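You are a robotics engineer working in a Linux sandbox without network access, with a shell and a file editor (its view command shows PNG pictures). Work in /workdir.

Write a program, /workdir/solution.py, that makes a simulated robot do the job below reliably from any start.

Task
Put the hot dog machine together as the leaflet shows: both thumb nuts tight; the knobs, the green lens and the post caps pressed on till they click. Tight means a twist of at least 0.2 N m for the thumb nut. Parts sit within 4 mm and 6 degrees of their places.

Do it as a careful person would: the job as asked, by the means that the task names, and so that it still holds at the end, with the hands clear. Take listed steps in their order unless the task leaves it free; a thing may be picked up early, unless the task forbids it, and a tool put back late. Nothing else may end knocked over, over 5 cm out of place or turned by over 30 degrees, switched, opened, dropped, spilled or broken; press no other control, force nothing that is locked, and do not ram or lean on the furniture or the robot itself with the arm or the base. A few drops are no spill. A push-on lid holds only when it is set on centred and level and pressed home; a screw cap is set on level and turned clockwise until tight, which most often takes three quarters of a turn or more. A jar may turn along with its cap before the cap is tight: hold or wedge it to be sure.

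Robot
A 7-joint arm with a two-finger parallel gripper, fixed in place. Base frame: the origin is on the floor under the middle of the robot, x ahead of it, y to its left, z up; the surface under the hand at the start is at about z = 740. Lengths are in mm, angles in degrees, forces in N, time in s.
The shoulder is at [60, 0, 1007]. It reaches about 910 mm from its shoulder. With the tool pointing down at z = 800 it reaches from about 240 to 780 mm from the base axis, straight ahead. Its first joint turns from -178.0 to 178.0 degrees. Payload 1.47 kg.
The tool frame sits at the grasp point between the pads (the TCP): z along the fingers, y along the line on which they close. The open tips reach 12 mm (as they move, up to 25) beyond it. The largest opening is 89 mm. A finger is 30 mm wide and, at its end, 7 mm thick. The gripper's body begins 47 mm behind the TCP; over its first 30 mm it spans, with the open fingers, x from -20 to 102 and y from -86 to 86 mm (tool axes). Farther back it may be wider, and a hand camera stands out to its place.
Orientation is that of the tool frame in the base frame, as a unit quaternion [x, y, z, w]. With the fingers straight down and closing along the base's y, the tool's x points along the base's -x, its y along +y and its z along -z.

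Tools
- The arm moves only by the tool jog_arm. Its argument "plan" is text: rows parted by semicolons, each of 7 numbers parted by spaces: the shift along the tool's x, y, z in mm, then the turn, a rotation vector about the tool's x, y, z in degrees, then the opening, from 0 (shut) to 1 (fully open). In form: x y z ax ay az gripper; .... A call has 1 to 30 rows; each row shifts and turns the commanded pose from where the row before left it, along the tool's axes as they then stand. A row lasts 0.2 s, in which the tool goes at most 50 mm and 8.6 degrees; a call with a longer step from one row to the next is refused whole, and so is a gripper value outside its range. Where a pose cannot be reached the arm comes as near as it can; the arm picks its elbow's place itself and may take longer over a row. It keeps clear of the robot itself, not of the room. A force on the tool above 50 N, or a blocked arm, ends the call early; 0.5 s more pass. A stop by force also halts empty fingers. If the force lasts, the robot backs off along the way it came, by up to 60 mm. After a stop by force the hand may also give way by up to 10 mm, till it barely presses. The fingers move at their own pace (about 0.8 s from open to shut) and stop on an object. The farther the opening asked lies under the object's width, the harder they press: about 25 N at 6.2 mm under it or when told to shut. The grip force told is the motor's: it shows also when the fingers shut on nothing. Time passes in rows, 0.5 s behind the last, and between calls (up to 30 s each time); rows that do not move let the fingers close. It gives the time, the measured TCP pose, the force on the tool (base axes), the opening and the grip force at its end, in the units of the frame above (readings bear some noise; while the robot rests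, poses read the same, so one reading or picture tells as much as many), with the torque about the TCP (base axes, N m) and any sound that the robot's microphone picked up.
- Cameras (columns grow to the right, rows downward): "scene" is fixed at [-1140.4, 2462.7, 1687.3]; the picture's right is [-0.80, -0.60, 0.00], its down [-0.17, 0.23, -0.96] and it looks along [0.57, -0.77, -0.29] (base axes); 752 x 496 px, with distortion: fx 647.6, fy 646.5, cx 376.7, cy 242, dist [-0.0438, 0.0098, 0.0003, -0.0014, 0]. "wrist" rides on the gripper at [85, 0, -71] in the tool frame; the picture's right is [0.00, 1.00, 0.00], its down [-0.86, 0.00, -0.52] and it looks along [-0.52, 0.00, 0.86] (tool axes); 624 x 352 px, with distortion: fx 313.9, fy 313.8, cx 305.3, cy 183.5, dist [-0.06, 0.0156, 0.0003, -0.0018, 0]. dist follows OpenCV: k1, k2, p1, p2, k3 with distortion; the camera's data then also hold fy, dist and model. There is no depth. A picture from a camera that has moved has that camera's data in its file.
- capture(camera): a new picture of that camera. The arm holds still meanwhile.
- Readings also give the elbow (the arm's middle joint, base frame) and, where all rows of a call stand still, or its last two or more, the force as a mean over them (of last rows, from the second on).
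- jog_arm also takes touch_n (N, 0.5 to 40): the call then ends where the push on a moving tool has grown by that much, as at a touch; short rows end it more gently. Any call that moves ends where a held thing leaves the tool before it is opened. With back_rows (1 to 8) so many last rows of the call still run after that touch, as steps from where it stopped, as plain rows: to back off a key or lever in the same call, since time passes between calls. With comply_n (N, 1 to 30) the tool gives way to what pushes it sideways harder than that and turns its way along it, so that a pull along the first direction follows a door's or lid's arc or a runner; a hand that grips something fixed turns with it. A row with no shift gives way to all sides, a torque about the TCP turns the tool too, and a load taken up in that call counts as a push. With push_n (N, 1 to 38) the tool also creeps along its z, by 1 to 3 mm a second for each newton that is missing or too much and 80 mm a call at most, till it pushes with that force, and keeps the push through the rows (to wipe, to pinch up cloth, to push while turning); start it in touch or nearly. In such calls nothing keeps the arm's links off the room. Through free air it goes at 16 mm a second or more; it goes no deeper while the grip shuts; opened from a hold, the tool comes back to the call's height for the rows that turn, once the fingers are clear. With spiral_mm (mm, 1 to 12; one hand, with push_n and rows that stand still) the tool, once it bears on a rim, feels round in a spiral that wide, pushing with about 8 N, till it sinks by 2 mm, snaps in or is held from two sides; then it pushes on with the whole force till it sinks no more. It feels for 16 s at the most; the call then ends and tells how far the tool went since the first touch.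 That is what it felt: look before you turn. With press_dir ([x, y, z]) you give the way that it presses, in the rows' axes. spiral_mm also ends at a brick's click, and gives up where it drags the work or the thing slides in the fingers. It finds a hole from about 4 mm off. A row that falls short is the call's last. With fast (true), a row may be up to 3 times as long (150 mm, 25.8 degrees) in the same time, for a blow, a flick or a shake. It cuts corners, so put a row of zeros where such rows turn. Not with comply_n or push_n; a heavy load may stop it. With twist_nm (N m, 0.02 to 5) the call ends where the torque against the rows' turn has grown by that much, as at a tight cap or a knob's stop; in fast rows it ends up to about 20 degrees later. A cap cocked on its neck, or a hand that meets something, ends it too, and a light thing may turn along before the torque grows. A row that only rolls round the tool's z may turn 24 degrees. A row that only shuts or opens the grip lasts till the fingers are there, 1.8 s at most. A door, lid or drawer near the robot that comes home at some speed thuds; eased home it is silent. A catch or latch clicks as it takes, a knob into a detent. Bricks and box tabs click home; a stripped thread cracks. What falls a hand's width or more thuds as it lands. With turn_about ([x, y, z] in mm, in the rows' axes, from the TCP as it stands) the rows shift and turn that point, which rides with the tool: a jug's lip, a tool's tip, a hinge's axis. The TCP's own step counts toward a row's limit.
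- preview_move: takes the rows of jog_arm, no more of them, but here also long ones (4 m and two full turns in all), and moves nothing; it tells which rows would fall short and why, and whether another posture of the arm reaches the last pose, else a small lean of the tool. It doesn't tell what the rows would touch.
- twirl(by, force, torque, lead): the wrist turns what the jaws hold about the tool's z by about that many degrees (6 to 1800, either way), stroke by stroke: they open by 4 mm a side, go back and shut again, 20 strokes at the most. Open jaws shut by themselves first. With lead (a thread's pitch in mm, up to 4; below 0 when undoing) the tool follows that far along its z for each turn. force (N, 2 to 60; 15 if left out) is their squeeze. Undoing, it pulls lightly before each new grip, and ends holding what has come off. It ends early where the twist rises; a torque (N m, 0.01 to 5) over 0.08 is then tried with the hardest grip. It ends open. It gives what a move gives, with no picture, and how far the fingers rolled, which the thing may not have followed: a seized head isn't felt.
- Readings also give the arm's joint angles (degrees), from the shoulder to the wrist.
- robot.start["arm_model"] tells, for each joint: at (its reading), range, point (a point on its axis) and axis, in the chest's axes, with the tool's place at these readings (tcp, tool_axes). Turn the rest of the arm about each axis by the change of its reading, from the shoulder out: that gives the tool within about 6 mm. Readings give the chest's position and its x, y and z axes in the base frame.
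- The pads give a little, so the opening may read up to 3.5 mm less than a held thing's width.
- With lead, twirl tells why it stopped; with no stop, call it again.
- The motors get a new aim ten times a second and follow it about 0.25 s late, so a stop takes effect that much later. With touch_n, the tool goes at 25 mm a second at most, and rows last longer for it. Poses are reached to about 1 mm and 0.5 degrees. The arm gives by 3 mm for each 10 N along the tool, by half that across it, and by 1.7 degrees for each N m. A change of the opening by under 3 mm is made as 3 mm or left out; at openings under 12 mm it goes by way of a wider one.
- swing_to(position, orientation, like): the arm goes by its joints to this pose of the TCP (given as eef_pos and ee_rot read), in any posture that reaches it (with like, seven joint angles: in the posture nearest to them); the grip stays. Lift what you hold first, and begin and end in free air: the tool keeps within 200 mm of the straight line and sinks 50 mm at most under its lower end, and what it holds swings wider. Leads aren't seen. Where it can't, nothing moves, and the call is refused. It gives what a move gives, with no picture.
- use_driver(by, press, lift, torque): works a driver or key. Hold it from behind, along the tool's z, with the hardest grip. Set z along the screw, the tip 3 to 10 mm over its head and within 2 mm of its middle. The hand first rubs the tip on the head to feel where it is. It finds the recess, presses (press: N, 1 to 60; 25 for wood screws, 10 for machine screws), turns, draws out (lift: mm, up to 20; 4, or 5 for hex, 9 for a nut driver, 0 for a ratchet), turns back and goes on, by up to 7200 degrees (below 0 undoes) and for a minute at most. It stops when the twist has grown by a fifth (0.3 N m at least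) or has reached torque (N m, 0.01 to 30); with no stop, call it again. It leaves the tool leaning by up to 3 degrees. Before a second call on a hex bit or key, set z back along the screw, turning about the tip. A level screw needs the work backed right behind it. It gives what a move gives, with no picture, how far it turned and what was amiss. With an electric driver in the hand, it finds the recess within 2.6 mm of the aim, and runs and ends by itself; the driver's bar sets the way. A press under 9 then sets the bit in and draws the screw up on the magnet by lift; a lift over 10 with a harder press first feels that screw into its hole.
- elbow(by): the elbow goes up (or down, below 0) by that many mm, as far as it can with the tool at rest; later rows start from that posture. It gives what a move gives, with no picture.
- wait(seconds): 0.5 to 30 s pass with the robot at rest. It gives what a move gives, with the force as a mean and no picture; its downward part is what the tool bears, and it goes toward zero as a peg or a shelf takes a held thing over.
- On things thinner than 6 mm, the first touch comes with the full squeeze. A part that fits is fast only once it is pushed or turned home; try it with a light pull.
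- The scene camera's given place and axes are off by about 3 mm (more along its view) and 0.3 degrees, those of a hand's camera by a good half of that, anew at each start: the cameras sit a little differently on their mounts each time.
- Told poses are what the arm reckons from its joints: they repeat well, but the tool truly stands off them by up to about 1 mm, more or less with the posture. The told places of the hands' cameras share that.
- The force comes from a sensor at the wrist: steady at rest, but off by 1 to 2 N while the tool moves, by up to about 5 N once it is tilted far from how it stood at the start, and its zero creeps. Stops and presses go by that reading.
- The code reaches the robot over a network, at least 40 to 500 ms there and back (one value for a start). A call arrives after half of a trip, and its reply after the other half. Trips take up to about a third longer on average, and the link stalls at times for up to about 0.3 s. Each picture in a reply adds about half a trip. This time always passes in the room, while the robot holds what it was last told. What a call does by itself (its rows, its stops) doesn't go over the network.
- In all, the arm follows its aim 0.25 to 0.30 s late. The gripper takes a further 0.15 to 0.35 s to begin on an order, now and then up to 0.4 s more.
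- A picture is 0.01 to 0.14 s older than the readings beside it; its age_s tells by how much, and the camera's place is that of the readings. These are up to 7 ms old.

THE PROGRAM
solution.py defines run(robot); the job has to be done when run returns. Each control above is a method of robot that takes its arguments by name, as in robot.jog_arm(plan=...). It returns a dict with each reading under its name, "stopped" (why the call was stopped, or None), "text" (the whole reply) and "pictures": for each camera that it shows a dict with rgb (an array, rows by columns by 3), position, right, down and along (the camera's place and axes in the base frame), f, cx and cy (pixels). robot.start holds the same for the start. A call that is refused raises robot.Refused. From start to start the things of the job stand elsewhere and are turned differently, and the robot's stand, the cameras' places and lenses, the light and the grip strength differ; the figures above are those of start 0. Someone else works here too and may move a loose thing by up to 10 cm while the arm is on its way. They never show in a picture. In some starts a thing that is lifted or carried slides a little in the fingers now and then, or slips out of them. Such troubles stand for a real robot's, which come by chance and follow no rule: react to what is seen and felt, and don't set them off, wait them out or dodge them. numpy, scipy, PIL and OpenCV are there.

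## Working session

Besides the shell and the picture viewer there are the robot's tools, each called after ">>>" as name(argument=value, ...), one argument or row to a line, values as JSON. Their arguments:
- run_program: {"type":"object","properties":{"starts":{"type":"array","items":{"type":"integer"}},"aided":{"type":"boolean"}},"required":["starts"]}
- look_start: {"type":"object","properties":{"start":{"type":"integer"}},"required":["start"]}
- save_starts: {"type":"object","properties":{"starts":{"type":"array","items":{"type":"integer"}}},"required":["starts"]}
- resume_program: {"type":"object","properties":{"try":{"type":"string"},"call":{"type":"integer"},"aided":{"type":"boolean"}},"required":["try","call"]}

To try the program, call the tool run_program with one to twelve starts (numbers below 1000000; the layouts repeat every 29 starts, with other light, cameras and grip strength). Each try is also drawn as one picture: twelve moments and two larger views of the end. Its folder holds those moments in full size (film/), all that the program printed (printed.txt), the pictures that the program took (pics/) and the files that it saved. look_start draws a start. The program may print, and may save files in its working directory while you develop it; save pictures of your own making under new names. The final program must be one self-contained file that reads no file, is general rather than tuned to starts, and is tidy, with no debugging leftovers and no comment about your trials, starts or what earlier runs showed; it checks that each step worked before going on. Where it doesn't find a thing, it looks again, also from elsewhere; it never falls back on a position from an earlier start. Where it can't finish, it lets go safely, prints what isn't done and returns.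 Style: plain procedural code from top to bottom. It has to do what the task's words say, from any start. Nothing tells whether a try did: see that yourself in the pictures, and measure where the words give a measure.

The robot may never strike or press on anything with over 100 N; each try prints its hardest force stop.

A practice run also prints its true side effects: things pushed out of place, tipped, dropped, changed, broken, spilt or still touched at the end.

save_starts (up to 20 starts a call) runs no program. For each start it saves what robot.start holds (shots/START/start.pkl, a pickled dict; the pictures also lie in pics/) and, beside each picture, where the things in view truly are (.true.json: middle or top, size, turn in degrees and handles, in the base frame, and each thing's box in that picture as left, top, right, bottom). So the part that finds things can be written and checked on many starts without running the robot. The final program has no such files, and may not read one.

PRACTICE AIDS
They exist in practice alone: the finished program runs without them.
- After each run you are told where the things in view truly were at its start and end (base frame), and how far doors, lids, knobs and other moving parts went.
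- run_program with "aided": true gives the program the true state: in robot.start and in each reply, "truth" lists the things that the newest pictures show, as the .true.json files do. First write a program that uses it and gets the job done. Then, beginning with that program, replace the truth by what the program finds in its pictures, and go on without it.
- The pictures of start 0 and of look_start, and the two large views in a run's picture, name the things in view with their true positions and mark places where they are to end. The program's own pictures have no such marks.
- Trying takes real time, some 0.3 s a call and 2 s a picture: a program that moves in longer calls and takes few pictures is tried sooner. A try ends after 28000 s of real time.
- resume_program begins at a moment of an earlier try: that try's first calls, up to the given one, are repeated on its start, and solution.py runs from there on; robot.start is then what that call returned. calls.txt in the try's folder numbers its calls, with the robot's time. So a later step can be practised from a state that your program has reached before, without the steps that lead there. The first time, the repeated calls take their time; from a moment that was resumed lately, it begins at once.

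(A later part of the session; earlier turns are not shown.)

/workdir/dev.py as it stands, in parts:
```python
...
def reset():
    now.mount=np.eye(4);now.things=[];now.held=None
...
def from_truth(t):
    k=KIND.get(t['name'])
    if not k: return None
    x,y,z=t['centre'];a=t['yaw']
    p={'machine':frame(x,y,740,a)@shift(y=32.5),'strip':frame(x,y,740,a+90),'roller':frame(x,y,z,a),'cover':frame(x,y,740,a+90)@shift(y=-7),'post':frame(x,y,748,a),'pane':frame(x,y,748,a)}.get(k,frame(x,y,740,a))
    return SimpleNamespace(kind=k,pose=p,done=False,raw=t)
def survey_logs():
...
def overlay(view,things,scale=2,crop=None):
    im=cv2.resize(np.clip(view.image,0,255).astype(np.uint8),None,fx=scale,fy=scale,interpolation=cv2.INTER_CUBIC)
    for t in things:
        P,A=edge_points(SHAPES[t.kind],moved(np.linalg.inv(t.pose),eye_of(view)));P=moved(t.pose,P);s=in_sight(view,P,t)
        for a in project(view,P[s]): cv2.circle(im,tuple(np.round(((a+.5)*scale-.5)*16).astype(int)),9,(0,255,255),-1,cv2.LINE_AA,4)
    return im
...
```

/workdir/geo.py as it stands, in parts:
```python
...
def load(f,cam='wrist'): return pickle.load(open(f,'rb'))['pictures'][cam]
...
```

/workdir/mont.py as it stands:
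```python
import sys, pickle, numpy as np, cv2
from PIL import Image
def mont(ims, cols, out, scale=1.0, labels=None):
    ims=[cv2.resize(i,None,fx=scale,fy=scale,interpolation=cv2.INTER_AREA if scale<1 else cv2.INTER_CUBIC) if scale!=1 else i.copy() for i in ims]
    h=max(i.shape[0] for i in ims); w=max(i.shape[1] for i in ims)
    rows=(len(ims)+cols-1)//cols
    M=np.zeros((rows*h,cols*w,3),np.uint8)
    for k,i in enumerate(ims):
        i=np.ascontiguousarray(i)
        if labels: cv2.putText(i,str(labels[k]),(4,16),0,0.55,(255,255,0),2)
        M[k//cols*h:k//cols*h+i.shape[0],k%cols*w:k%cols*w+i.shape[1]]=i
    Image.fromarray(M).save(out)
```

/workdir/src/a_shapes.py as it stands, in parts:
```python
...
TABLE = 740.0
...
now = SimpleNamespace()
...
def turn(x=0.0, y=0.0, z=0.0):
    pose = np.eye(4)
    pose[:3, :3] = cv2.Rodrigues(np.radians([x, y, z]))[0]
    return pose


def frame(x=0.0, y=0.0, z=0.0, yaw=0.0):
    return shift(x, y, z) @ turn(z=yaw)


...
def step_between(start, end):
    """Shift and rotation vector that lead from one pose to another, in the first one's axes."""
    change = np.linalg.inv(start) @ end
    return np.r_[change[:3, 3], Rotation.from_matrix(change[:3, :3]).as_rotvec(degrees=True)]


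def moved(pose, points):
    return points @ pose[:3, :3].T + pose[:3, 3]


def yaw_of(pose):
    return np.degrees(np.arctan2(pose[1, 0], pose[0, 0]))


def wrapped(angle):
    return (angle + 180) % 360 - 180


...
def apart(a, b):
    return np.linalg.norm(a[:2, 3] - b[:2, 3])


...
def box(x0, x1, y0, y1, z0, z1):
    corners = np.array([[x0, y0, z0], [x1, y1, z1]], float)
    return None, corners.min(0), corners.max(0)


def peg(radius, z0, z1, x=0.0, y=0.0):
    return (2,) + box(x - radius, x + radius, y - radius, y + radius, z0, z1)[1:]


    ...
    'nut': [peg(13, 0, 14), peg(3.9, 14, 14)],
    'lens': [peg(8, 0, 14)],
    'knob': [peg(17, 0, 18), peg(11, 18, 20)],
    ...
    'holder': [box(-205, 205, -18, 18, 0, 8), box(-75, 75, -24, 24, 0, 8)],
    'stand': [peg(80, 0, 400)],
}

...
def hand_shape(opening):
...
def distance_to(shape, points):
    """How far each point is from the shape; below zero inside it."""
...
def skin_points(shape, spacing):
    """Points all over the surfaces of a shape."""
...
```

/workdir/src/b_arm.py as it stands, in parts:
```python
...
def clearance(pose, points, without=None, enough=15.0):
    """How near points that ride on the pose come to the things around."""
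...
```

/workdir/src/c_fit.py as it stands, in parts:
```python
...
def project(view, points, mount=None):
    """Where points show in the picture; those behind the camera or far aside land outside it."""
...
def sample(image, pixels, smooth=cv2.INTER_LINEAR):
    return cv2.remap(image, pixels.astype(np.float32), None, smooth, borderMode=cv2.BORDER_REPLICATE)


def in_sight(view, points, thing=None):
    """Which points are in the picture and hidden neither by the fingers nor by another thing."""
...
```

View /workdir/tmp/a.png

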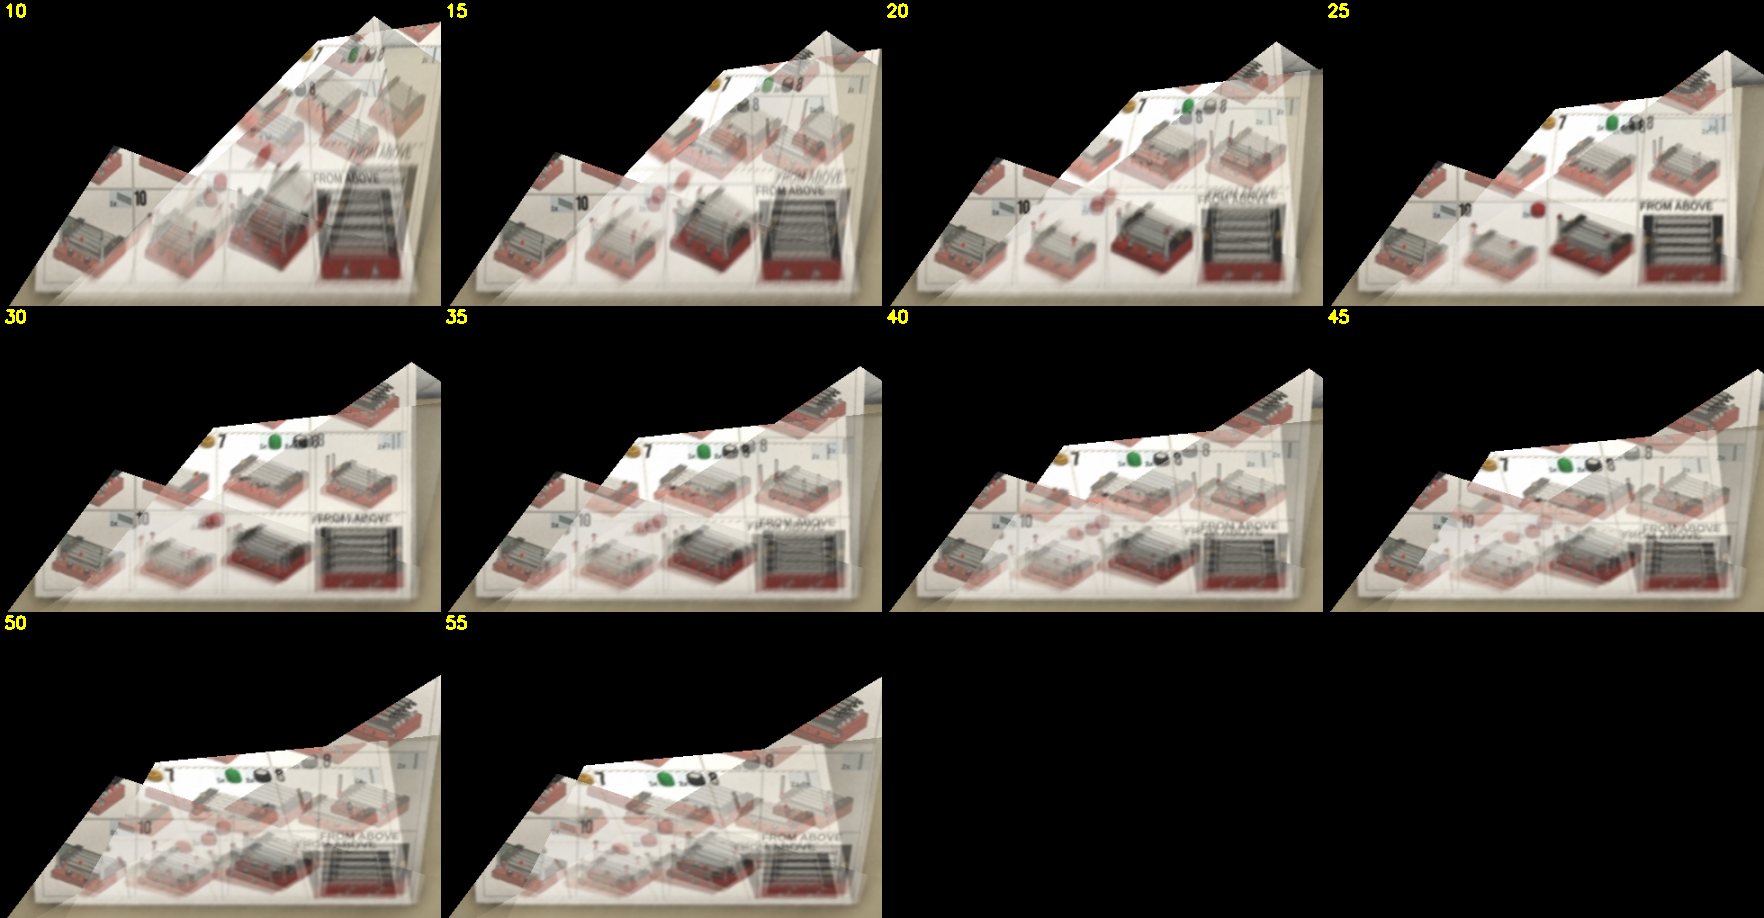

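```bash
cd /workdir && python3 - <<'EOF'
s=open('src/a_shapes.py').read()
s=s.replace("""    'stand': [peg(80, 0, 400)],
""","""    'rack': [box(s * 66, s * 78, -119, 119, 0, 23) for s in (-1, 1)],
    'leaflet': [box(-215, 215, 0.46 * z, 135, z, z + 30) for z in range(0, 270, 30)],
    'stand': [peg(80, 0, 400)],
""")
s=s.replace("'lens': [peg(8, 0, 14)]","'lens': [peg(8, 0, 15)]")
open('src/a_shapes.py','w').write(s)
EOF
cat > src/d_find.py <<'EOF'
# ---------------------------------------------------------------- finding things

def patch(x0, x1, y0, y1):
    return np.stack(np.meshgrid(np.arange(x0, x1 + 0.1, 2), np.arange(y0, y1 + 0.1, 2)), -1).reshape(-1, 2)


def fourfold(points):
    return np.vstack([points * signs for signs in product((-1, 1), repeat=2)])


def ring(inner, outer):
    points = patch(-outer, outer, -outer, outer)
    return points[np.abs(np.hypot(*points.T) - (inner + outer) / 2) <= (outer - inner) / 2]


# How each kind looks from above: the turns to try, and colours that are there (or not) at a height and at points of it.
LOOKS = {
    'machine': (360, [('red', 85, fourfold(patch(146, 162, 0, 86))), ('red', 54, patch(-120, 120, -154, -110)),
                      ('not red', 54, fourfold(patch(0, 90, 0, 50))), ('not red', 54, patch(-160, 160, -190, -176))]),
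    'leaflet': (360, [('not table', 8, patch(-200, 200, 6, 14)), ('table', 0, patch(-200, 200, -20, -8)),
                      ('red', 24, patch(120, 190, 8, 14)), ('table', 0, patch(222, 236, 0, 30))]),
    'holder': (180, [('wood', 8, fourfold(patch(0, 200, 0, 14))), ('wood', 8, fourfold(patch(170, 200, 0, 14))),
                     ('not wood', 8, fourfold(np.vstack([patch(90, 200, 26, 32), patch(212, 240, 0, 14)])))]),
    'rack': (180, [('wood', 16, patch(-76, -68, -118, 118)), ('wood', 16, patch(68, 76, -118, 118)), ('not wood', 16, fourfold(patch(88, 100, 0, 118)))]),
    'tray': (180, [('dark', 8, fourfold(patch(46, 116, 0, 76))), ('not dark', 24, patch(-30, 30, -2, 2)), ('dark', 8, fourfold(patch(0, 116, 60, 76))),
                   ('not dark', 16, fourfold(np.vstack([patch(0, 120, 86, 90), patch(126, 130, 0, 80)])))]),
    'cover': (360, [('dark', 24, patch(-90, 90, -10, 24)), ('not dark', 16, patch(-90, 90, -26, -20)), ('not dark', 16, patch(-90, 90, 34, 40)),
                    ('dark', 24, fourfold(patch(76, 92, 0, 14)) + [0, 7]), ('not dark', 16, fourfold(patch(102, 108, 0, 14)) + [0, 7])]),
    'roller': (180, [('steel', 24, fourfold(patch(0, 104, 0, 8))), ('not steel', 24, fourfold(patch(0, 104, 18, 22))),
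                     ('steel', 24, fourfold(patch(90, 104, 0, 8))), ('not steel', 24, fourfold(patch(114, 140, 10, 14)))]),
    'strip': (180, [('white', 28, np.vstack([patch(x - 8, x + 8, -4, 4) for x in (-54, -18, 18, 54)])), ('white', 28, fourfold(patch(80, 86, 0, 4))),
                    ('not white', 28, fourfold(patch(0, 88, 14, 18))), ('not white', 28, fourfold(patch(96, 116, 0, 4)))]),
    'knob': (1, [('dark', 16, ring(12, 16)), ('not dark', 20, ring(0, 6)), ('not dark', 8, ring(26, 30))]),
    'nut': (1, [('brass', 12, ring(6, 10)), ('not brass', 8, ring(20, 24))]),
    'cap': (1, [('red', 12, ring(0, 10)), ('not red', 8, ring(20, 24))]),
    'lens': (1, [('green', 12, ring(0, 6)), ('not green', 8, ring(16, 20))]),
}


def colours_of(view):
    """For each colour, how much each pixel has it, judged against the table's own colour."""
    red, green, blue = np.log((view.image + 4) / (now.table_colour + 4)).transpose(2, 0, 1).astype(np.float32)
    light, warm, cool = (red + green + blue) / 3, red - green, blue - green

    def ramp(values, none, full):
        return np.clip((values - none) / (full - none), 0, 1)

    grey = ramp(cool, 0.03, 0.09) * ramp(warm, 0.2, 0.1)
    return {'red': ramp(warm, 0.3, 0.5), 'green': ramp(warm, -0.2, -0.4), 'brass': ramp(cool, -0.4, -0.6) * ramp(warm, 0.5, 0.35),
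            'wood': ramp(warm, 0.07, 0.14) * ramp(warm, 0.45, 0.3) * ramp(cool, -0.04, -0.12), 'dark': grey * ramp(light, -0.15, -0.5),
            'steel': grey * ramp(light, -0.75, -0.45), 'white': ramp(light, 0.3, 0.5) * ramp(cool, 0.0, 0.06),
            'table': ramp(np.hypot(warm, cool), 0.11, 0.06) * ramp(light, 0.45, 0.3)}


def free_of_fingers(view):
    mask = np.ones(view.image.shape[:2], np.float32)
    for solid in hand_shape(view.opening)[4:]:
        pixels = project(view, moved(view.tool, skin_points([solid], 10)))
        cv2.fillConvexPoly(mask, cv2.convexHull(pixels.astype(np.int32)), 0)
    return cv2.erode(mask, np.ones((7, 7)))


def chart(views, middle, half, cell):
    """A square of the table round the middle, on which the pictures' colours are laid out at any height."""
    steps = np.arange(-half, half + 1, cell)
    grid = np.stack(np.meshgrid(middle[0] + steps, middle[1] + steps, [TABLE]), -1)[:, :, 0]
    return SimpleNamespace(views=views, grid=grid, cell=cell, pixels={}, layers={},
                           colours=[colours_of(view) for view in views], masks=[free_of_fingers(view) for view in views])


def layer(area, colour, height):
    if colour.startswith('not '):
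        return 1 - layer(area, colour[4:], height)
    if height not in area.pixels:
        area.pixels[height] = [project(view, area.grid + [0, 0, height]).astype(np.float32) for view in area.views]
    if (colour, height) not in area.layers:
        total, count = sum(np.array([cv2.remap(image, pixels, None, cv2.INTER_LINEAR) for image in (colours[colour] * mask, mask)])
                           for colours, mask, pixels in zip(area.colours, area.masks, area.pixels[height]))
        area.layers[colour, height] = total / np.maximum(count, 0.5)
    return area.layers[colour, height]


def candidates(area, kind, count, raised=0):
    """The poses at which the colours best match the kind's look, each with its score."""
    turns, terms = LOOKS[kind]
    reach = max(np.abs(points).max() for _, _, points in terms)
    best, best_yaw = np.zeros((2,) + area.grid.shape[:2])
    for yaw in np.arange(0, turns, np.degrees(1.5 * area.cell / reach)):
        score = 1.0
        for colour, height, points in terms:
            cells = np.round(points @ turn(z=yaw)[:2, :2].T / area.cell).astype(int)
            low = np.minimum(cells.min(0), 0)
            kernel = np.zeros(np.maximum(cells.max(0), 0)[::-1] - low[::-1] + 1, np.float32)
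            np.add.at(kernel, tuple((cells - low).T[::-1]), 1 / len(cells))
            score = score * cv2.filter2D(layer(area, colour, height + raised), -1, kernel, anchor=(-low).tolist(), borderType=cv2.BORDER_CONSTANT)
        best_yaw[score > best] = yaw
        best = np.maximum(best, score)
    found = []
    for _ in range(count):
        at = np.unravel_index(best.argmax(), best.shape)
        pose = frame(*area.grid[at] + [0, 0, raised], best_yaw[at])
        found.append((best[at], pose))
        best[distance_to([box(*np.array([terms[0][2].min(0) - 16, terms[0][2].max(0) + 16]).T.ravel(), -500, 500)],
                         moved(np.linalg.inv(pose), area.grid.reshape(-1, 3))).reshape(best.shape) < 0] = 0
    return found
EOF
cat > t16.py <<'EOF'
from dev import *
N=dict(machine=1,leaflet=1,holder=1,rack=1,tray=1,cover=2,roller=5,strip=2,knob=2,nut=2,cap=2,lens=1)
for name,vs,th in survey_logs():
    if len(sys.argv)>1 and not any(a in name for a in sys.argv[1:]): continue
    reset();m=[t for t in th if t.kind=='machine'][0];now.things=th
    m.pose,q=fit([v for v in vs if v.tag=='cal'],m,[5,5,0,0,0,3],(7,5,3,2),mount_spread=[2,2,2,.2,.2,.2])
    a=(yaw_of(m.pose)+180)%180-90;G=moved(frame(*m.pose[:2,3],740,a),np.array([[x,y,0] for x in range(-60,380,20) for y in range(-500,500,20)],float))
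    now.table_colour=np.median(np.vstack([sample(v.image,project(v,G[in_sight(v,G)])[None])[0] for v in vs if in_sight(v,G).sum()>20]),0)
    t0=time.time();area=chart([v for v in vs if v.tag in('near','far')],[400,0],800,4);print(name)
    for k,n in N.items():
        c=candidates(area,k,n+2);out=[]
        for s,p in c:
            d=min([(apart(p,t.pose),wrapped(yaw_of(p)-yaw_of(t.pose))) for t in th if t.kind==k],default=(999,0))
            out.append('%.2f'%s+('(%.0f,%.0f)'%(d[0],(d[1]+90)%180-90 if LOOKS[k][0]>1 else 0) if d[0]<30 else '[%.0f %.0f %.0f]'%(p[0,3],p[1,3],yaw_of(p))))
        print('  %-8s'%k,*out[:n],'|',*out[n:],' t%.0f'%(time.time()-t0))
EOF
python3 t16.py 38 43 45
```

```text
009_start45
  machine  0.71(4,-1) | 0.09[156 504 80] 0.08[564 132 170]  t5
  leaflet  0.33[200 240 -45] | 0.27[392 152 42] 0.23[492 388 -45]  t11
  holder   0.54[448 460 135] | 0.15[284 540 153] 0.12[576 452 166]  t13
  rack     0.17[120 536 47] | 0.17[120 536 47] 0.17[120 536 47]  t14
  tray     0.77(4,-0) | 0.31[608 64 61] 0.20[416 12 48]  t16
  cover    0.95(12,1) 0.93(3,-1) | 0.23[656 -76 -67] 0.19[696 -52 -23]  t19
  roller   0.63(3,1) 0.54(1,1) 0.48(2,1) 0.41[984 -144 106] 0.39[-160 44 79] | 0.36[784 -600 74] 0.36[664 -668 169]  t21
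  strip    0.49(1,-1) 0.49(2,0) | 0.29[680 -672 172] 0.27[784 -608 71]  t22
  knob     0.35[700 284 0] 0.30(0,0) | 0.30[-148 -64 0] 0.28[-180 52 0]  t22
  nut      0.96[756 408 0] 0.95(2,0) | 0.08[452 544 0] 0.04[208 624 0]  t22
  cap      0.99[824 132 0] 0.83[608 288 0] | 0.56[304 696 0] 0.49[260 740 0]  t22
  lens     0.81[456 548 0] | 0.00[460 524 0] 0.00[432 548 0]  t22
010_start38
  machine  0.60(1,-2) | 0.05[412 240 62] 0.05[552 -44 -119]  t5
  leaflet  0.79[732 368 -93] | 0.37[720 368 -89] 0.37[340 -228 3]  t11
  holder   0.49(4,0) | 0.21[648 -284 96] 0.19[560 156 109]  t13
  rack     0.15[440 272 0] | 0.15[440 272 0] 0.15[440 272 0]  t14
  tray     0.78(0,0) | 0.28[420 -428 169] 0.22[364 -564 95]  t16
  cover    0.87(13,1) 0.83(2,0) | 0.14[-8 144 -54] 0.13[372 -500 32]  t19
  roller   0.62(5,1) 0.59(3,-1) 0.57(3,-1) 0.52(3,-1) 0.52(1,-1) | 0.43[584 -736 2] 0.41[972 60 96]  t21
  strip    0.51(2,-0) 0.51(2,-1) | 0.36[892 424 92] 0.30[884 316 83]  t22
  knob     0.42[648 -580 0] 0.36(2,0) | 0.34[-60 200 0] 0.33[936 488 0]  t22
  nut      0.95[668 -464 0] 0.94(3,0) | 0.14[876 520 0] 0.12[560 432 0]  t22
  cap      0.97(2,0) 0.85[648 -324 0] | 0.54[740 248 0] 0.49[500 104 0]  t22
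  lens     0.94(1,0) | 0.46[876 416 0] 0.01[376 -476 0]  t22
010_start43
  machine  0.26(9,1) | 0.06[332 -148 139] 0.05[472 88 -72]  t5
  leaflet  0.77[688 468 -80] | 0.42[264 -56 -6] 0.36[264 -68 -2]  t11
  holder   0.43(5,0) | 0.11[564 116 79] 0.11[592 -100 113]  t13
  rack     0.07[384 436 0] | 0.07[384 436 0] 0.07[384 436 0]  t14
  tray     0.85(1,0) | 0.32[344 -280 180] 0.26[92 0 90]  t16
  cover    0.95(16,0) 0.71(2,0) | 0.20[284 132 86] 0.19[320 -380 134]  t19
  roller   0.80(3,-1) 0.46(5,-1) 0.46(6,-1) 0.44[948 268 81] 0.44(11,-1) | 0.43[688 476 101] 0.39(7,-1)  t21
  strip    0.58(3,1) 0.45[668 572 98] | 0.43(3,0) 0.43[692 600 77]  t22
  knob     0.34(2,0) 0.31[-28 -136 0] | 0.31(1,0) 0.28[740 380 0]  t22
  nut      0.91[256 -492 0] 0.91(2,0) | 0.17[716 96 0] 0.11[932 396 0]  t22
  cap      0.96(4,0) 0.94(4,0) | 0.53[724 352 0] 0.52[720 420 0]  t22
  lens     0.91[924 404 0] | 0.91(5,0) 0.01[900 404 0]  t22
```

```bash
cd /workdir && cat >> dev.py <<'EOF'
def layout_truth(s):
    th=[]
    for f in glob.glob('/workdir/shots/%d/pics/*.true.json'%(s%29)):
        d=json.load(open(f));d=d['things'] if isinstance(d,dict) and 'things' in d else d
        for t in d:
            o=from_truth(t)
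            if o and not any(p.kind==o.kind and apart(p.pose,o.pose)<8 for p in th): th.append(o)
    return th
def full_truth(name,th):
    return th+[o for o in layout_truth(int(name.split('start')[1])) if not any(p.kind==o.kind and apart(p.pose,o.pose)<8 for p in th)]
EOF
cat > t17.py <<'EOF'
from dev import *
from collections import Counter
for name,vs,th in survey_logs(): print(name,len(th),len(full_truth(name,th)))
for s in range(29):
    th=layout_truth(s);print(s,len(th),' '.join('%s:%.0f'%(t.kind,np.linalg.norm(t.pose[:2,3]-SHOULDER[:2])) for t in th if not 230<np.linalg.norm(t.pose[:2,3]-SHOULDER[:2])<720))
EOF
python3 t17.py
```

```text
009_start29 19 19
009_start30 21 21
009_start45 16 16
010_start31 16 17
010_start34 17 18
010_start38 19 20
010_start40 18 18
010_start43 21 21
010_start48 20 20
010_start49 16 16
010_start51 18 18
010_start52 16 16
010_start53 16 16
010_start54 20 21
010_start57 21 21
0 16 strip:784
1 16 
2 16 cap:754
3 16 nut:777
4 16 
5 16 strip:742 strip:789
6 16 nut:774
7 16 cover:771 nut:751 knob:757
8 16 strip:727
9 16 knob:721 nut:765
10 16 nut:752
11 16 
12 16 strip:725 knob:784
13 16 strip:746
14 16 
15 16 
16 16 roller:751 nut:748
17 16 strip:755
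18 16 knob:792
19 16 nut:744
20 16 knob:815
21 16 cover:736 knob:740
22 16 cover:723
23 16 strip:765 strip:806
24 16 strip:835 strip:803
25 16 strip:725 lens:721
26 16 cover:736
27 16 strip:751
28 16 strip:766
```

```bash
cd /workdir && cat >> src/d_find.py <<'EOF'


def new_thing(kind, pose):
    return SimpleNamespace(kind=kind, pose=pose, done=False)


def flat_spread(kind, far=4.0, height=0.0):
    """How far a thing that rests on something level may be off."""
    return [far, far, height, 0, 0, far / 2 if LOOKS.get(kind, (1,))[0] > 1 else 0]
EOF
cat > t18.py <<'EOF'
from dev import *
N=dict(machine=1,leaflet=1,holder=1,tray=1,cover=2,roller=5,strip=2,knob=2,nut=2,cap=2,lens=1,rack=1)
for name,vs,th in survey_logs():
    if len(sys.argv)>1 and not any(a in name for a in sys.argv[1:]): continue
    th=full_truth(name,th)
    reset();m=[t for t in th if t.kind=='machine'][0];now.things=th
    m.pose,q=fit([v for v in vs if v.tag=='cal'],m,[5,5,0,0,0,3],(7,5,3,2),mount_spread=[2,2,2,.2,.2,.2])
    a=(yaw_of(m.pose)+180)%180-90;G=moved(frame(*m.pose[:2,3],740,a),np.array([[x,y,0] for x in range(-60,380,20) for y in range(-500,500,20)],float))
    now.table_colour=np.median(np.vstack([sample(v.image,project(v,G[in_sight(v,G)])[None])[0] for v in vs if in_sight(v,G).sum()>20]),0)
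    V=[v for v in vs if v.tag in('near','far')]
    t0=time.time();area=chart(V,[400,0],800,4);print(name);now.things=[new_thing('stand',frame(60,0,740))]
    for k,n in N.items():
        c=candidates(area,k,n+(3 if n>1 or k=='lens' else 0));out=[];acc=[]
        for s,p in c:
            t=new_thing(k,p);q=1
            if k!='rack' and (clearance(p,skin_points(SHAPES[k],8))<-5 or np.linalg.norm(p[:2,3]-SHOULDER[:2])>930): out.append('x');continue
            if k not in('leaflet','rack'): t.pose,q=fit(V,t,flat_spread(k,4,10*(k=='roller')),(5,3,2,1.5))
            p=t.pose
            d=min([(apart(p,t.pose),wrapped(yaw_of(p)-yaw_of(t.pose))) for t in th if t.kind==k],default=(999,0))
            out.append('%.2f q%.2f'%(s,q)+('(%.0f,%.0f)'%(d[0],(d[1]+90)%180-90 if LOOKS[k][0]>1 else 0) if d[0]<30 else '[%.0f %.0f %.0f]'%(p[0,3],p[1,3],yaw_of(p)))+(' z%.0f'%(p[2,3]-740) if k=='roller' else ''))
            acc.append((s*q,t))
        now.things+=[t for _,t in sorted(acc,key=lambda a:-a[0])[:n]]
        print('  %-8s'%k,*out,' t%.0f'%(time.time()-t0),sep=' | ')
EOF
sed -i "s/'roller': (180, \[('steel', 24,/'roller': (180, [('steel', 24,/" src/d_find.py
python3 - <<'EOF'
s=open('/workdir/src/d_find.py').read()
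s=s.replace("pose = frame(*area.grid[at] + [0, 0, raised], best_yaw[at])","pose = frame(*area.grid[at] + [0, 0, raised + 20 * (kind == 'roller')], best_yaw[at])")
s=s.replace("terms[0][2].min(0) - 16, terms[0][2].max(0) + 16","np.minimum(terms[0][2].min(0), 0) - 16, np.maximum(terms[0][2].max(0), 0) + 16")
open('/workdir/src/d_find.py','w').write(s)
EOF
python3 t18.py 38 43 45 54 31
```

```text
009_start45
  machine  | 0.71 q0.84(0,-0) |  t7
  leaflet  | x |  t12
  holder   | 0.54 q0.53[448 466 134] |  t14
  tray     | 0.77 q0.48(1,-0) |  t16
  cover    | 0.95 q0.59(12,0) | 0.93 q0.84(1,-0) | 0.23 q0.17[656 -78 -67] | 0.19 q0.22[697 -54 -24] | 0.15 q0.15[729 3 151] |  t20
  roller   | 0.63 q0.74(1,1) z24 | 0.54 q0.65(1,1) z23 | 0.48 q0.68(1,0) z24 | x | 0.39 q0.43[-162 43 80] z16 | x | 0.36 q0.11[661 -667 169] z20 | x |  t22
  strip    | 0.49 q0.76(1,0) | 0.49 q0.84(1,-0) | x | x | x |  t24
  knob     | 0.35 q0.67[701 285 0] | 0.30 q0.68(2,0) | 0.30 q0.17[-151 -58 0] | x | x |  t24
  nut      | 0.96 q0.73[755 408 0] | 0.95 q0.68(2,0) | 0.08 q0.21[450 543 0] | 0.04 q0.23[206 620 0] | 0.04 q0.46[487 410 0] |  t25
  cap      | 0.99 q0.67[824 131 0] | 0.83 q0.56[610 288 0] | 0.56 q0.47[304 695 0] | 0.49 q0.48[261 741 0] | x |  t26
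  lens     | 0.81 q0.64[454 549 0] | 0.00 q0.07[458 523 0] | 0.00 q0.08[433 550 0] | 0.00 q0.00[-400 -800 0] |  t26
  rack     | 0.17 q1.00[120 536 47] |  t27
010_start31
  machine  | 0.55 q0.84(0,0) |  t6
  leaflet  | 0.64 q1.00[696 404 -98] |  t11
  holder   | 0.45 q0.44[632 -73 99] |  t13
  tray     | 0.81 q0.53(1,-0) |  t15
  cover    | 0.95 q0.93(2,0) | 0.88 q0.75(15,0) | 0.19 q0.16[346 -527 -143] | 0.17 q0.18[305 -530 95] | 0.17 q0.15[377 -558 45] |  t18
  roller   | 0.59 q0.62(2,-0) z23 | 0.50 q0.63(1,0) z24 | 0.50 q0.63[983 -57 90] z19 | 0.49 q0.66(2,0) z24 | 0.48 q0.62(2,-0) z24 | 0.45 q0.64(1,-0) z24 | 0.38 q0.35[505 447 68] z20 | x |  t21
  strip    | 0.73 q0.80(2,0) | 0.52 q0.84(2,-0) | x | x | x |  t23
  knob     | 0.33 q0.73(1,0) | 0.31 q0.13[38 -130 0] | 0.30 q0.20[-29 203 0] | 0.29 q0.17[-23 -131 0] | 0.29 q0.70[730 -262 0] |  t24
  nut      | 0.99 q0.69(1,0) | 0.98 q0.76[621 -491 0] | x | 0.16 q0.39[587 380 0] | 0.07 q0.00[909 260 0] |  t24
  cap      | 0.98 q0.67[546 -611 0] | 0.97 q0.63(1,0) | x | x | 0.47 q0.00[252 -188 0] |  t24
  lens     | 0.94 q0.74[591 386 0] | 0.48 q0.00[908 255 0] | 0.32 q0.00[832 356 0] | 0.01 q0.10[880 259 0] |  t25
  rack     | 0.07 q1.00[420 264 0] |  t26
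010_start38
  machine  | 0.60 q0.83(1,0) |  t6
  leaflet  | 0.79 q1.00[732 368 -93] |  t11
  holder   | 0.49 q0.50(0,-0) |  t14
  tray     | 0.78 q0.54(1,-0) |  t16
  cover    | 0.87 q0.74(14,0) | 0.83 q0.85(1,-0) | x | 0.13 q0.21[372 -501 31] | 0.11 q0.28[509 -457 179] |  t19
  roller   | 0.62 q0.50(5,1) z18 | 0.59 q0.71(1,-0) z25 | 0.57 q0.56(3,-0) z19 | 0.52 q0.57(1,-1) z24 | 0.52 q0.65(1,-0) z24 | 0.43 q0.09[586 -735 3] z23 | 0.41 q0.30[973 60 98] z20 | x |  t21
  strip    | 0.51 q0.73(1,0) | 0.51 q0.74(1,-0) | x | 0.30 q0.00[884 316 83] | x |  t23
  knob     | 0.42 q0.76[646 -580 0] | 0.36 q0.73(1,0) | 0.34 q0.44[-64 198 0] | x | 0.28 q0.20[44 -123 0] |  t24
  nut      | 0.95 q0.66(0,0) | 0.94 q0.72(1,0) | x | 0.12 q0.45[559 432 0] | 0.05 q0.27(25,0) |  t24
  cap      | 0.97 q0.57(2,0) | 0.85 q0.54[652 -324 0] | x | x | x |  t24
  lens     | 0.94 q0.65(1,0) | 0.46 q0.00[876 416 0] | x | 0.00 q0.20(25,0) |  t25
  rack     | 0.15 q1.00[440 272 0] |  t26
010_start43
  machine  | 0.26 q0.41(5,1) |  t6
  leaflet  | 0.77 q1.00[688 468 -80] |  t11
  holder   | 0.43 q0.39(2,0) |  t14
  tray     | 0.85 q0.54(2,0) |  t15
  cover    | 0.95 q0.48(15,-0) | 0.71 q0.80(2,1) | x | 0.19 q0.24[319 -379 133] | 0.17 q0.17[372 -372 -119] |  t19
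  roller   | 0.80 q0.53(4,0) z18 | 0.46 q0.43(5,-1) z21 | 0.46 q0.56(3,0) z24 | 0.44 q0.37[948 268 81] z24 | 0.44 q0.47(7,-0) z21 | x | 0.39 q0.49(6,-1) z21 | x |  t21
  strip    | 0.58 q0.71(2,0) | x | 0.43 q0.68(3,0) | x | x |  t23
  knob     | 0.34 q0.48(3,0) | 0.31 q0.17[-27 -135 0] | 0.31 q0.49(2,0) | x | 0.28 q0.18[-22 200 0] |  t24
  nut      | 0.91 q0.66[254 -491 0] | 0.91 q0.58(2,0) | 0.17 q0.32[717 98 0] | x | 0.05 q0.46[527 284 0] |  t24
  cap      | 0.96 q0.46(4,0) | 0.94 q0.52(3,0) | x | x | x |  t25
  lens     | x | 0.91 q0.52(4,0) | x | 0.01 q0.15(18,0) |  t25
  rack     | 0.07 q1.00[384 436 0] |  t26
010_start54
  machine  | 0.61 q0.82(0,0) |  t7
  leaflet  | 0.80 q1.00[732 464 -80] |  t12
  holder   | 0.46 q0.34(4,1) |  t14
  tray     | 0.84 q0.43(3,0) |  t16
  cover    | 0.94 q0.60(13,1) | 0.91 q0.60(13,0) | 0.19 q0.15[376 -461 83] | x | 0.15 q0.16[407 -423 41] |  t19
  roller   | 0.64 q0.63(1,-1) z23 | 0.59 q0.58(1,-0) z23 | 0.58 q0.57(1,-0) z24 | 0.53 q0.61(1,-1) z24 | 0.52 q0.64[989 16 90] z16 | x | x | 0.38 q0.43(0,1) z22 |  t22
  strip    | 0.65 q0.81(1,0) | 0.51 q0.79(2,0) | 0.29 q0.05[-155 522 18] | x | 0.25 q0.04[-116 455 132] |  t24
  knob     | x | 0.30 q0.67(2,0) | x | 0.29 q0.14[51 -127 0] | x |  t24
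  nut      | 0.94 q0.76[613 -352 0] | 0.93 q0.77(2,0) | 0.13 q0.39[613 452 0] | 0.05 q0.21(24,0) | 0.04 q0.40[367 436 0] |  t25
  cap      | 0.91 q0.55(1,0) | 0.82 q0.57(2,0) | x | x | x |  t25
  lens     | 0.94 q0.77(1,0) | 0.00 q0.08(27,0) | 0.00 q0.00[-400 -800 0] | 0.00 q0.00[-400 -800 0] |  t26
  rack     | 0.10 q1.00[552 252 169] |  t27
```

```bash
cd /workdir && cat > t19.py <<'EOF'
from dev import *
ims=[];lab=[]
for name,vs,th in survey_logs():
    reset();m=[t for t in th if t.kind=='machine'][0];now.things=th;p0=m.pose
    m.pose,q=fit([v for v in vs if v.tag=='cal'],m,[5,5,0,0,0,3],(7,5,3,2),mount_spread=[2,2,2,.2,.2,.2])
    print(name,'q%.2f'%q,step_between(p0,m.pose),step_between(np.eye(4),now.mount))
    a=(yaw_of(m.pose)+180)%180-90;G=moved(frame(*m.pose[:2,3],740,a),np.array([[x,y,0] for x in range(-60,380,20) for y in range(-500,500,20)],float))
    now.table_colour=np.median(np.vstack([sample(v.image,project(v,G[in_sight(v,G)])[None])[0] for v in vs if in_sight(v,G).sum()>20]),0)
    area=chart([v for v in vs if v.tag in('near','far')],[400,0],800,4)
    T=layer(area,'table',0);table=cv2.erode((T>0.5).astype(np.uint8),np.ones((3,3)))
    n,labels,stats,_=cv2.connectedComponentsWithStats(table)
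    hull=cv2.convexHull(np.argwhere(labels==1+stats[1:,4].argmax())[:,::-1].astype(np.int32))
    im=(np.dstack([T,layer(area,'dark',16),layer(area,'steel',24)])*255).astype(np.uint8);cv2.polylines(im,[hull],True,(255,255,255));ims.append(im);lab.append(name)
mont(ims,5,'tmp/a.png',.95,lab)
EOF
python3 t19.py
```

```text
009_start29 q0.86 [ 1.24  0.63  0.    0.    0.   -0.18] [ 0.69 -0.28  0.55 -0.26  0.03 -0.04]
009_start30 q0.90 [-0.05 -1.76  0.    0.    0.    0.03] [-0.57  0.37 -0.49 -0.07 -0.18  0.42]
009_start45 q0.91 [1.29 0.58 0.   0.   0.   0.06] [-1.11 -0.94  0.37 -0.19 -0.1  -0.23]
010_start31 q0.91 [-0.89 -1.19  0.    0.    0.   -0.57] [ 0.62  1.32 -1.7   0.09 -0.15  0.27]
010_start34 q0.91 [-0.83 -1.15  0.    0.    0.   -0.31] [ 0.03 -0.17  1.95  0.11 -0.12  0.08]
010_start38 q0.91 [ 0.75  0.9   0.    0.    0.   -0.46] [-0.14  0.42  1.58 -0.18 -0.18  0.23]
010_start40 q0.87 [-0.07 -0.87  0.    0.    0.   -0.76] [ 1.45  0.88 -2.86  0.09 -0.18  0.09]
010_start43 q0.91 [-2.29 -0.97  0.    0.    0.   -0.06] [-0.2  -1.23  3.7  -0.15  0.17 -0.41]
010_start48 q0.91 [ 0.45  0.02  0.    0.    0.   -0.08] [ 0.84 -0.45 -1.56 -0.08  0.06 -0.24]
010_start49 q0.92 [0.47 1.76 0.   0.   0.   0.05] [-0.53 -0.25 -0.56 -0.12 -0.15  0.08]
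010_start51 q0.89 [-0.91  1.24  0.    0.    0.    0.21] [ 0.48  1.64  4.47 -0.16 -0.01  0.04]
010_start52 q0.90 [ 0.54  1.58  0.    0.    0.   -0.28] [ 1.93 -1.51 -1.17  0.14  0.01 -0.12]
010_start53 q0.90 [ 0.44  1.36  0.    0.    0.   -0.84] [-0.24  0.27 -1.05 -0.04 -0.1   0.15]
010_start54 q0.89 [ 0.98  0.93  0.    0.    0.   -0.13] [ 0.08 -0.65 -1.19 -0.08  0.07  0.04]
010_start57 q0.93 [-0.48 -0.37  0.    0.    0.    0.27] [ 0.51  0.3   0.57 -0.16  0.02 -0.21]
```

View /workdir/tmp/a.png

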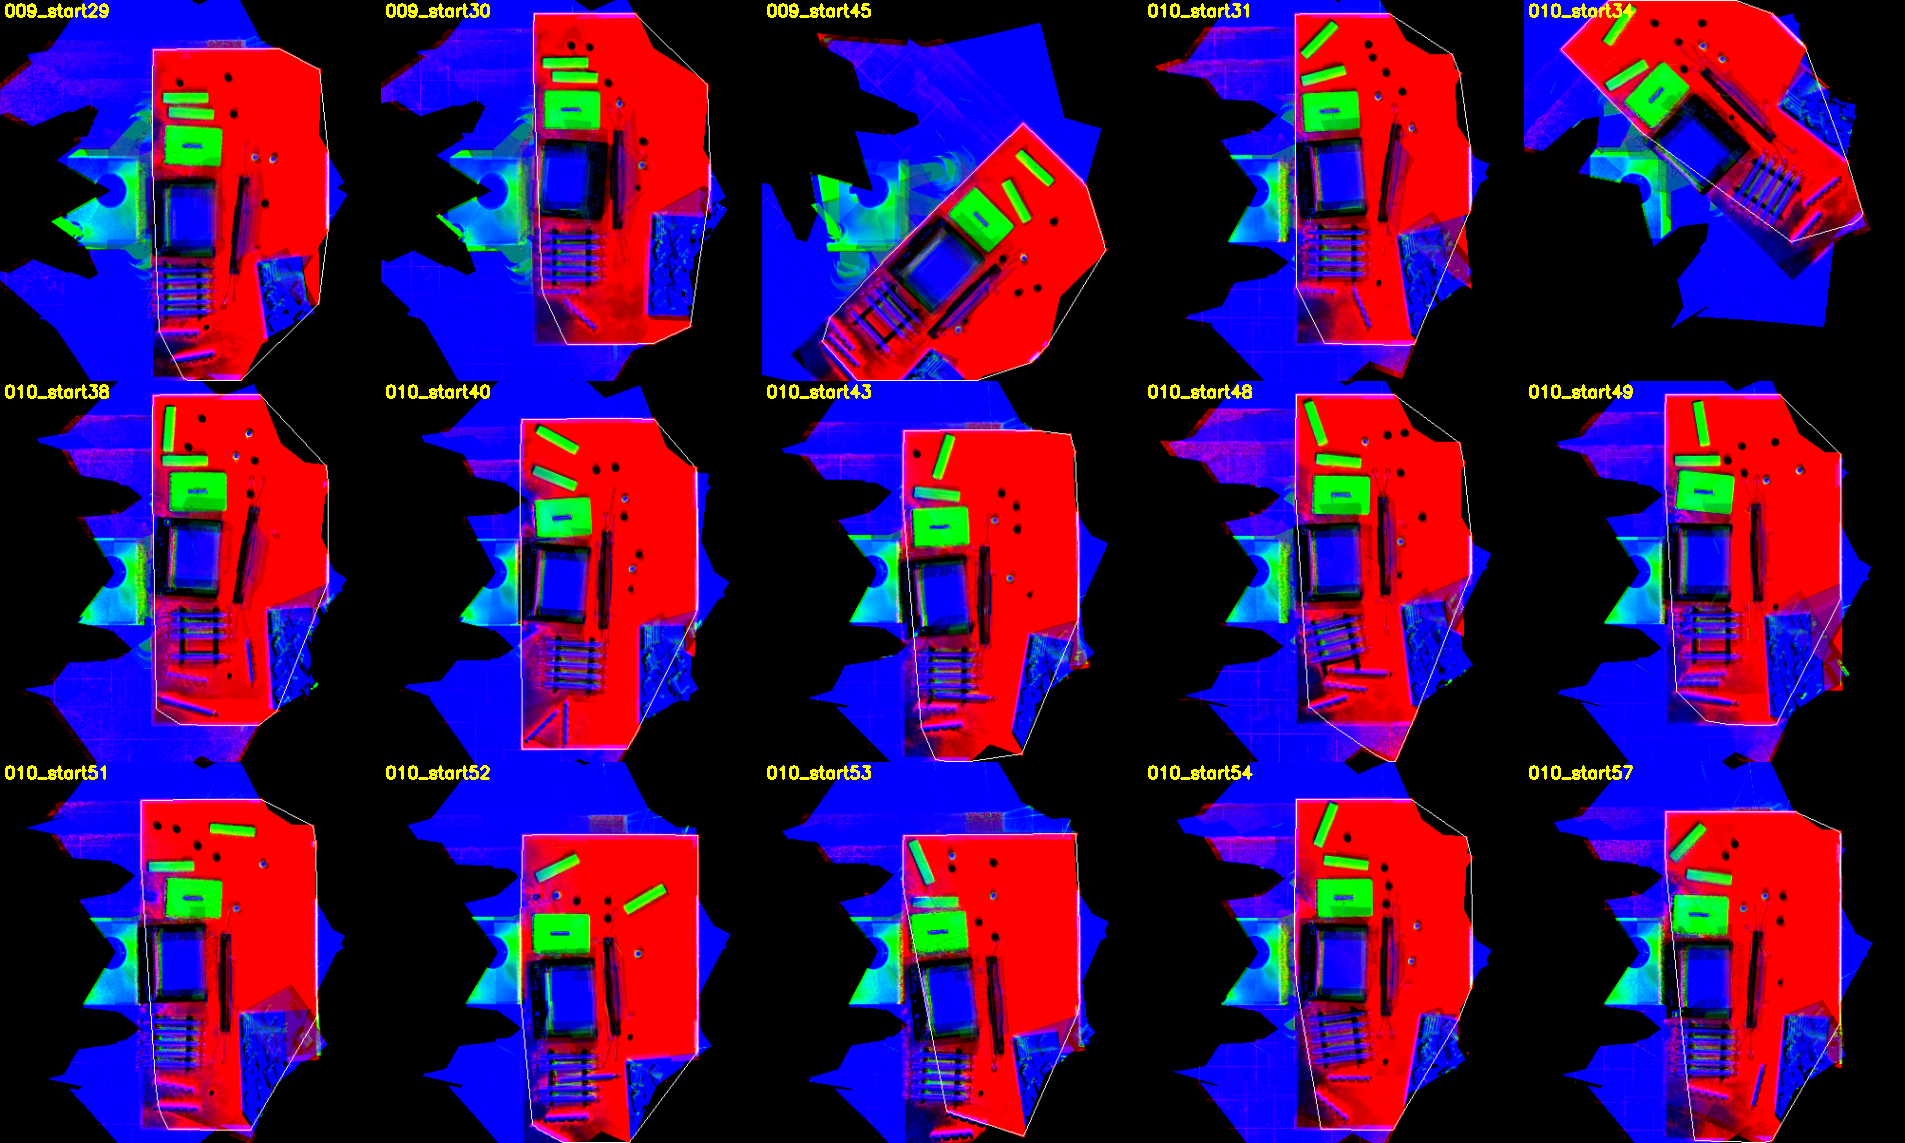

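```bash
cd /workdir && cat > t20.py <<'EOF'
from dev import *
for name,vs,th in survey_logs():
    reset();m=[t for t in th if t.kind=='machine'][0];now.things=th;p0=m.pose
    m.pose,q=fit(vs,m,[5,5,0,0,0,3],(7,5,3,2),mount_spread=[2,2,2,.2,.2,.2])
    print(name,'q%.2f'%q,step_between(p0,m.pose),step_between(np.eye(4),now.mount),np.array([fit([v],m,[.01,0,0,0,0,0],(1.5,))[1] for v in vs]))
    if '43' in name: mont([overlay(v,[m],1) for v in vs],3,'tmp/a.png')
EOF
python3 t20.py
```

```text
009_start29 q0.80 [ 1.12  0.66  0.    0.    0.   -0.12] [ 0.5  -0.34  0.48 -0.27  0.07 -0.07] [0.72 0.85 0.79 0.86 0.83 0.77 0.73 0.   0.63 0.53 0.64 0.73 0.82 0.89 0.86]
009_start30 q0.84 [ 0.11 -1.57  0.    0.    0.    0.47] [-1.15 -1.37 -0.96 -0.42 -0.03  0.01] [0.91 0.91 0.84 0.85 0.9  0.88 0.85 0.43 0.74 0.69 0.79 0.   0.63 0.94 0.88]
009_start45 q0.87 [ 1.47  0.42  0.    0.    0.   -0.01] [-1.31 -0.97  0.07 -0.2  -0.07 -0.15] [0.73 0.92 0.83 0.95 0.92 0.85 0.74 0.69 0.8  0.77 0.79 0.87 0.92 0.94 0.92]
010_start31 q0.87 [-0.95 -1.17  0.    0.    0.   -0.48] [ 0.29  1.26 -1.69  0.08 -0.08  0.19] [0.85 0.96 0.84 0.21 0.73 0.74 0.68 0.   0.9  0.93 0.93]
010_start34 q0.84 [-0.72 -1.11  0.    0.    0.   -0.36] [-0.11 -0.36  1.96  0.07 -0.11  0.12] [0.87 0.89 0.85 0.   0.59 0.61 0.69 0.53 0.9  0.93 0.92]
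010_start38 q0.88 [ 0.64  0.88  0.    0.    0.   -0.31] [-0.77  0.99  1.63 -0.08 -0.05  0.09] [0.9  0.92 0.89 0.57 0.77 0.75 0.74 0.   0.9  0.95 0.91]
010_start40 q0.82 [-0.28 -0.84  0.    0.    0.   -0.42] [ 0.3   1.33 -2.84  0.18  0.06 -0.19] [0.84 0.94 0.79 0.   0.46 0.6  0.66 1.   0.85 0.88 0.87]
010_start43 q0.84 [-2.1  -0.97  0.    0.    0.   -0.45] [-0.57 -1.12  3.74 -0.13  0.19 -0.01] [0.84 0.85 0.82 0.   0.09 0.71 0.62 0.86 0.92 0.93 0.91]
010_start48 q0.87 [ 0.54  0.01  0.    0.    0.   -0.29] [ 0.6  -0.11 -1.54 -0.02  0.08 -0.02] [0.82 0.97 0.86 0.67 0.73 0.76 0.62 0.   0.9  0.93 0.91]
010_start49 q0.86 [0.39 1.72 0.   0.   0.   0.14] [-0.97 -0.06 -0.63 -0.09 -0.06 -0.  ] [0.82 0.89 0.87 0.08 0.72 0.73 0.58 0.   0.9  0.96 0.92]
010_start51 q0.84 [-0.95  1.21  0.    0.    0.    0.31] [ 0.1   1.98  4.4  -0.1   0.07 -0.03] [0.86 0.89 0.8  0.   0.45 0.73 0.65 0.84 0.87 0.93 0.9 ]
010_start52 q0.86 [ 0.58  1.55  0.    0.    0.   -0.42] [ 2.   -1.5  -1.23  0.14 -0.02  0.01] [0.96 0.88 0.72 0.   0.   0.74 0.72 0.78 0.9  0.93 0.88]
010_start53 q0.87 [ 0.25  1.32  0.    0.    0.   -0.47] [-0.95  0.74 -1.11  0.04  0.08 -0.19] [0.95 0.86 0.82 0.   0.   0.66 0.73 0.77 0.9  0.91 0.94]
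010_start54 q0.86 [ 0.91  0.95  0.    0.    0.   -0.07] [-0.24 -1.06 -1.25 -0.15  0.14 -0.01] [0.9  0.91 0.76 0.   0.63 0.77 0.79 1.   0.89 0.91 0.89]
010_start57 q0.82 [-0.43 -0.25  0.    0.    0.    0.28] [-0.13  1.37  0.71  0.03  0.13 -0.19] [0.86 0.83 0.82 0.   0.5  0.78 0.51 0.29 0.92 0.96 0.91]
```

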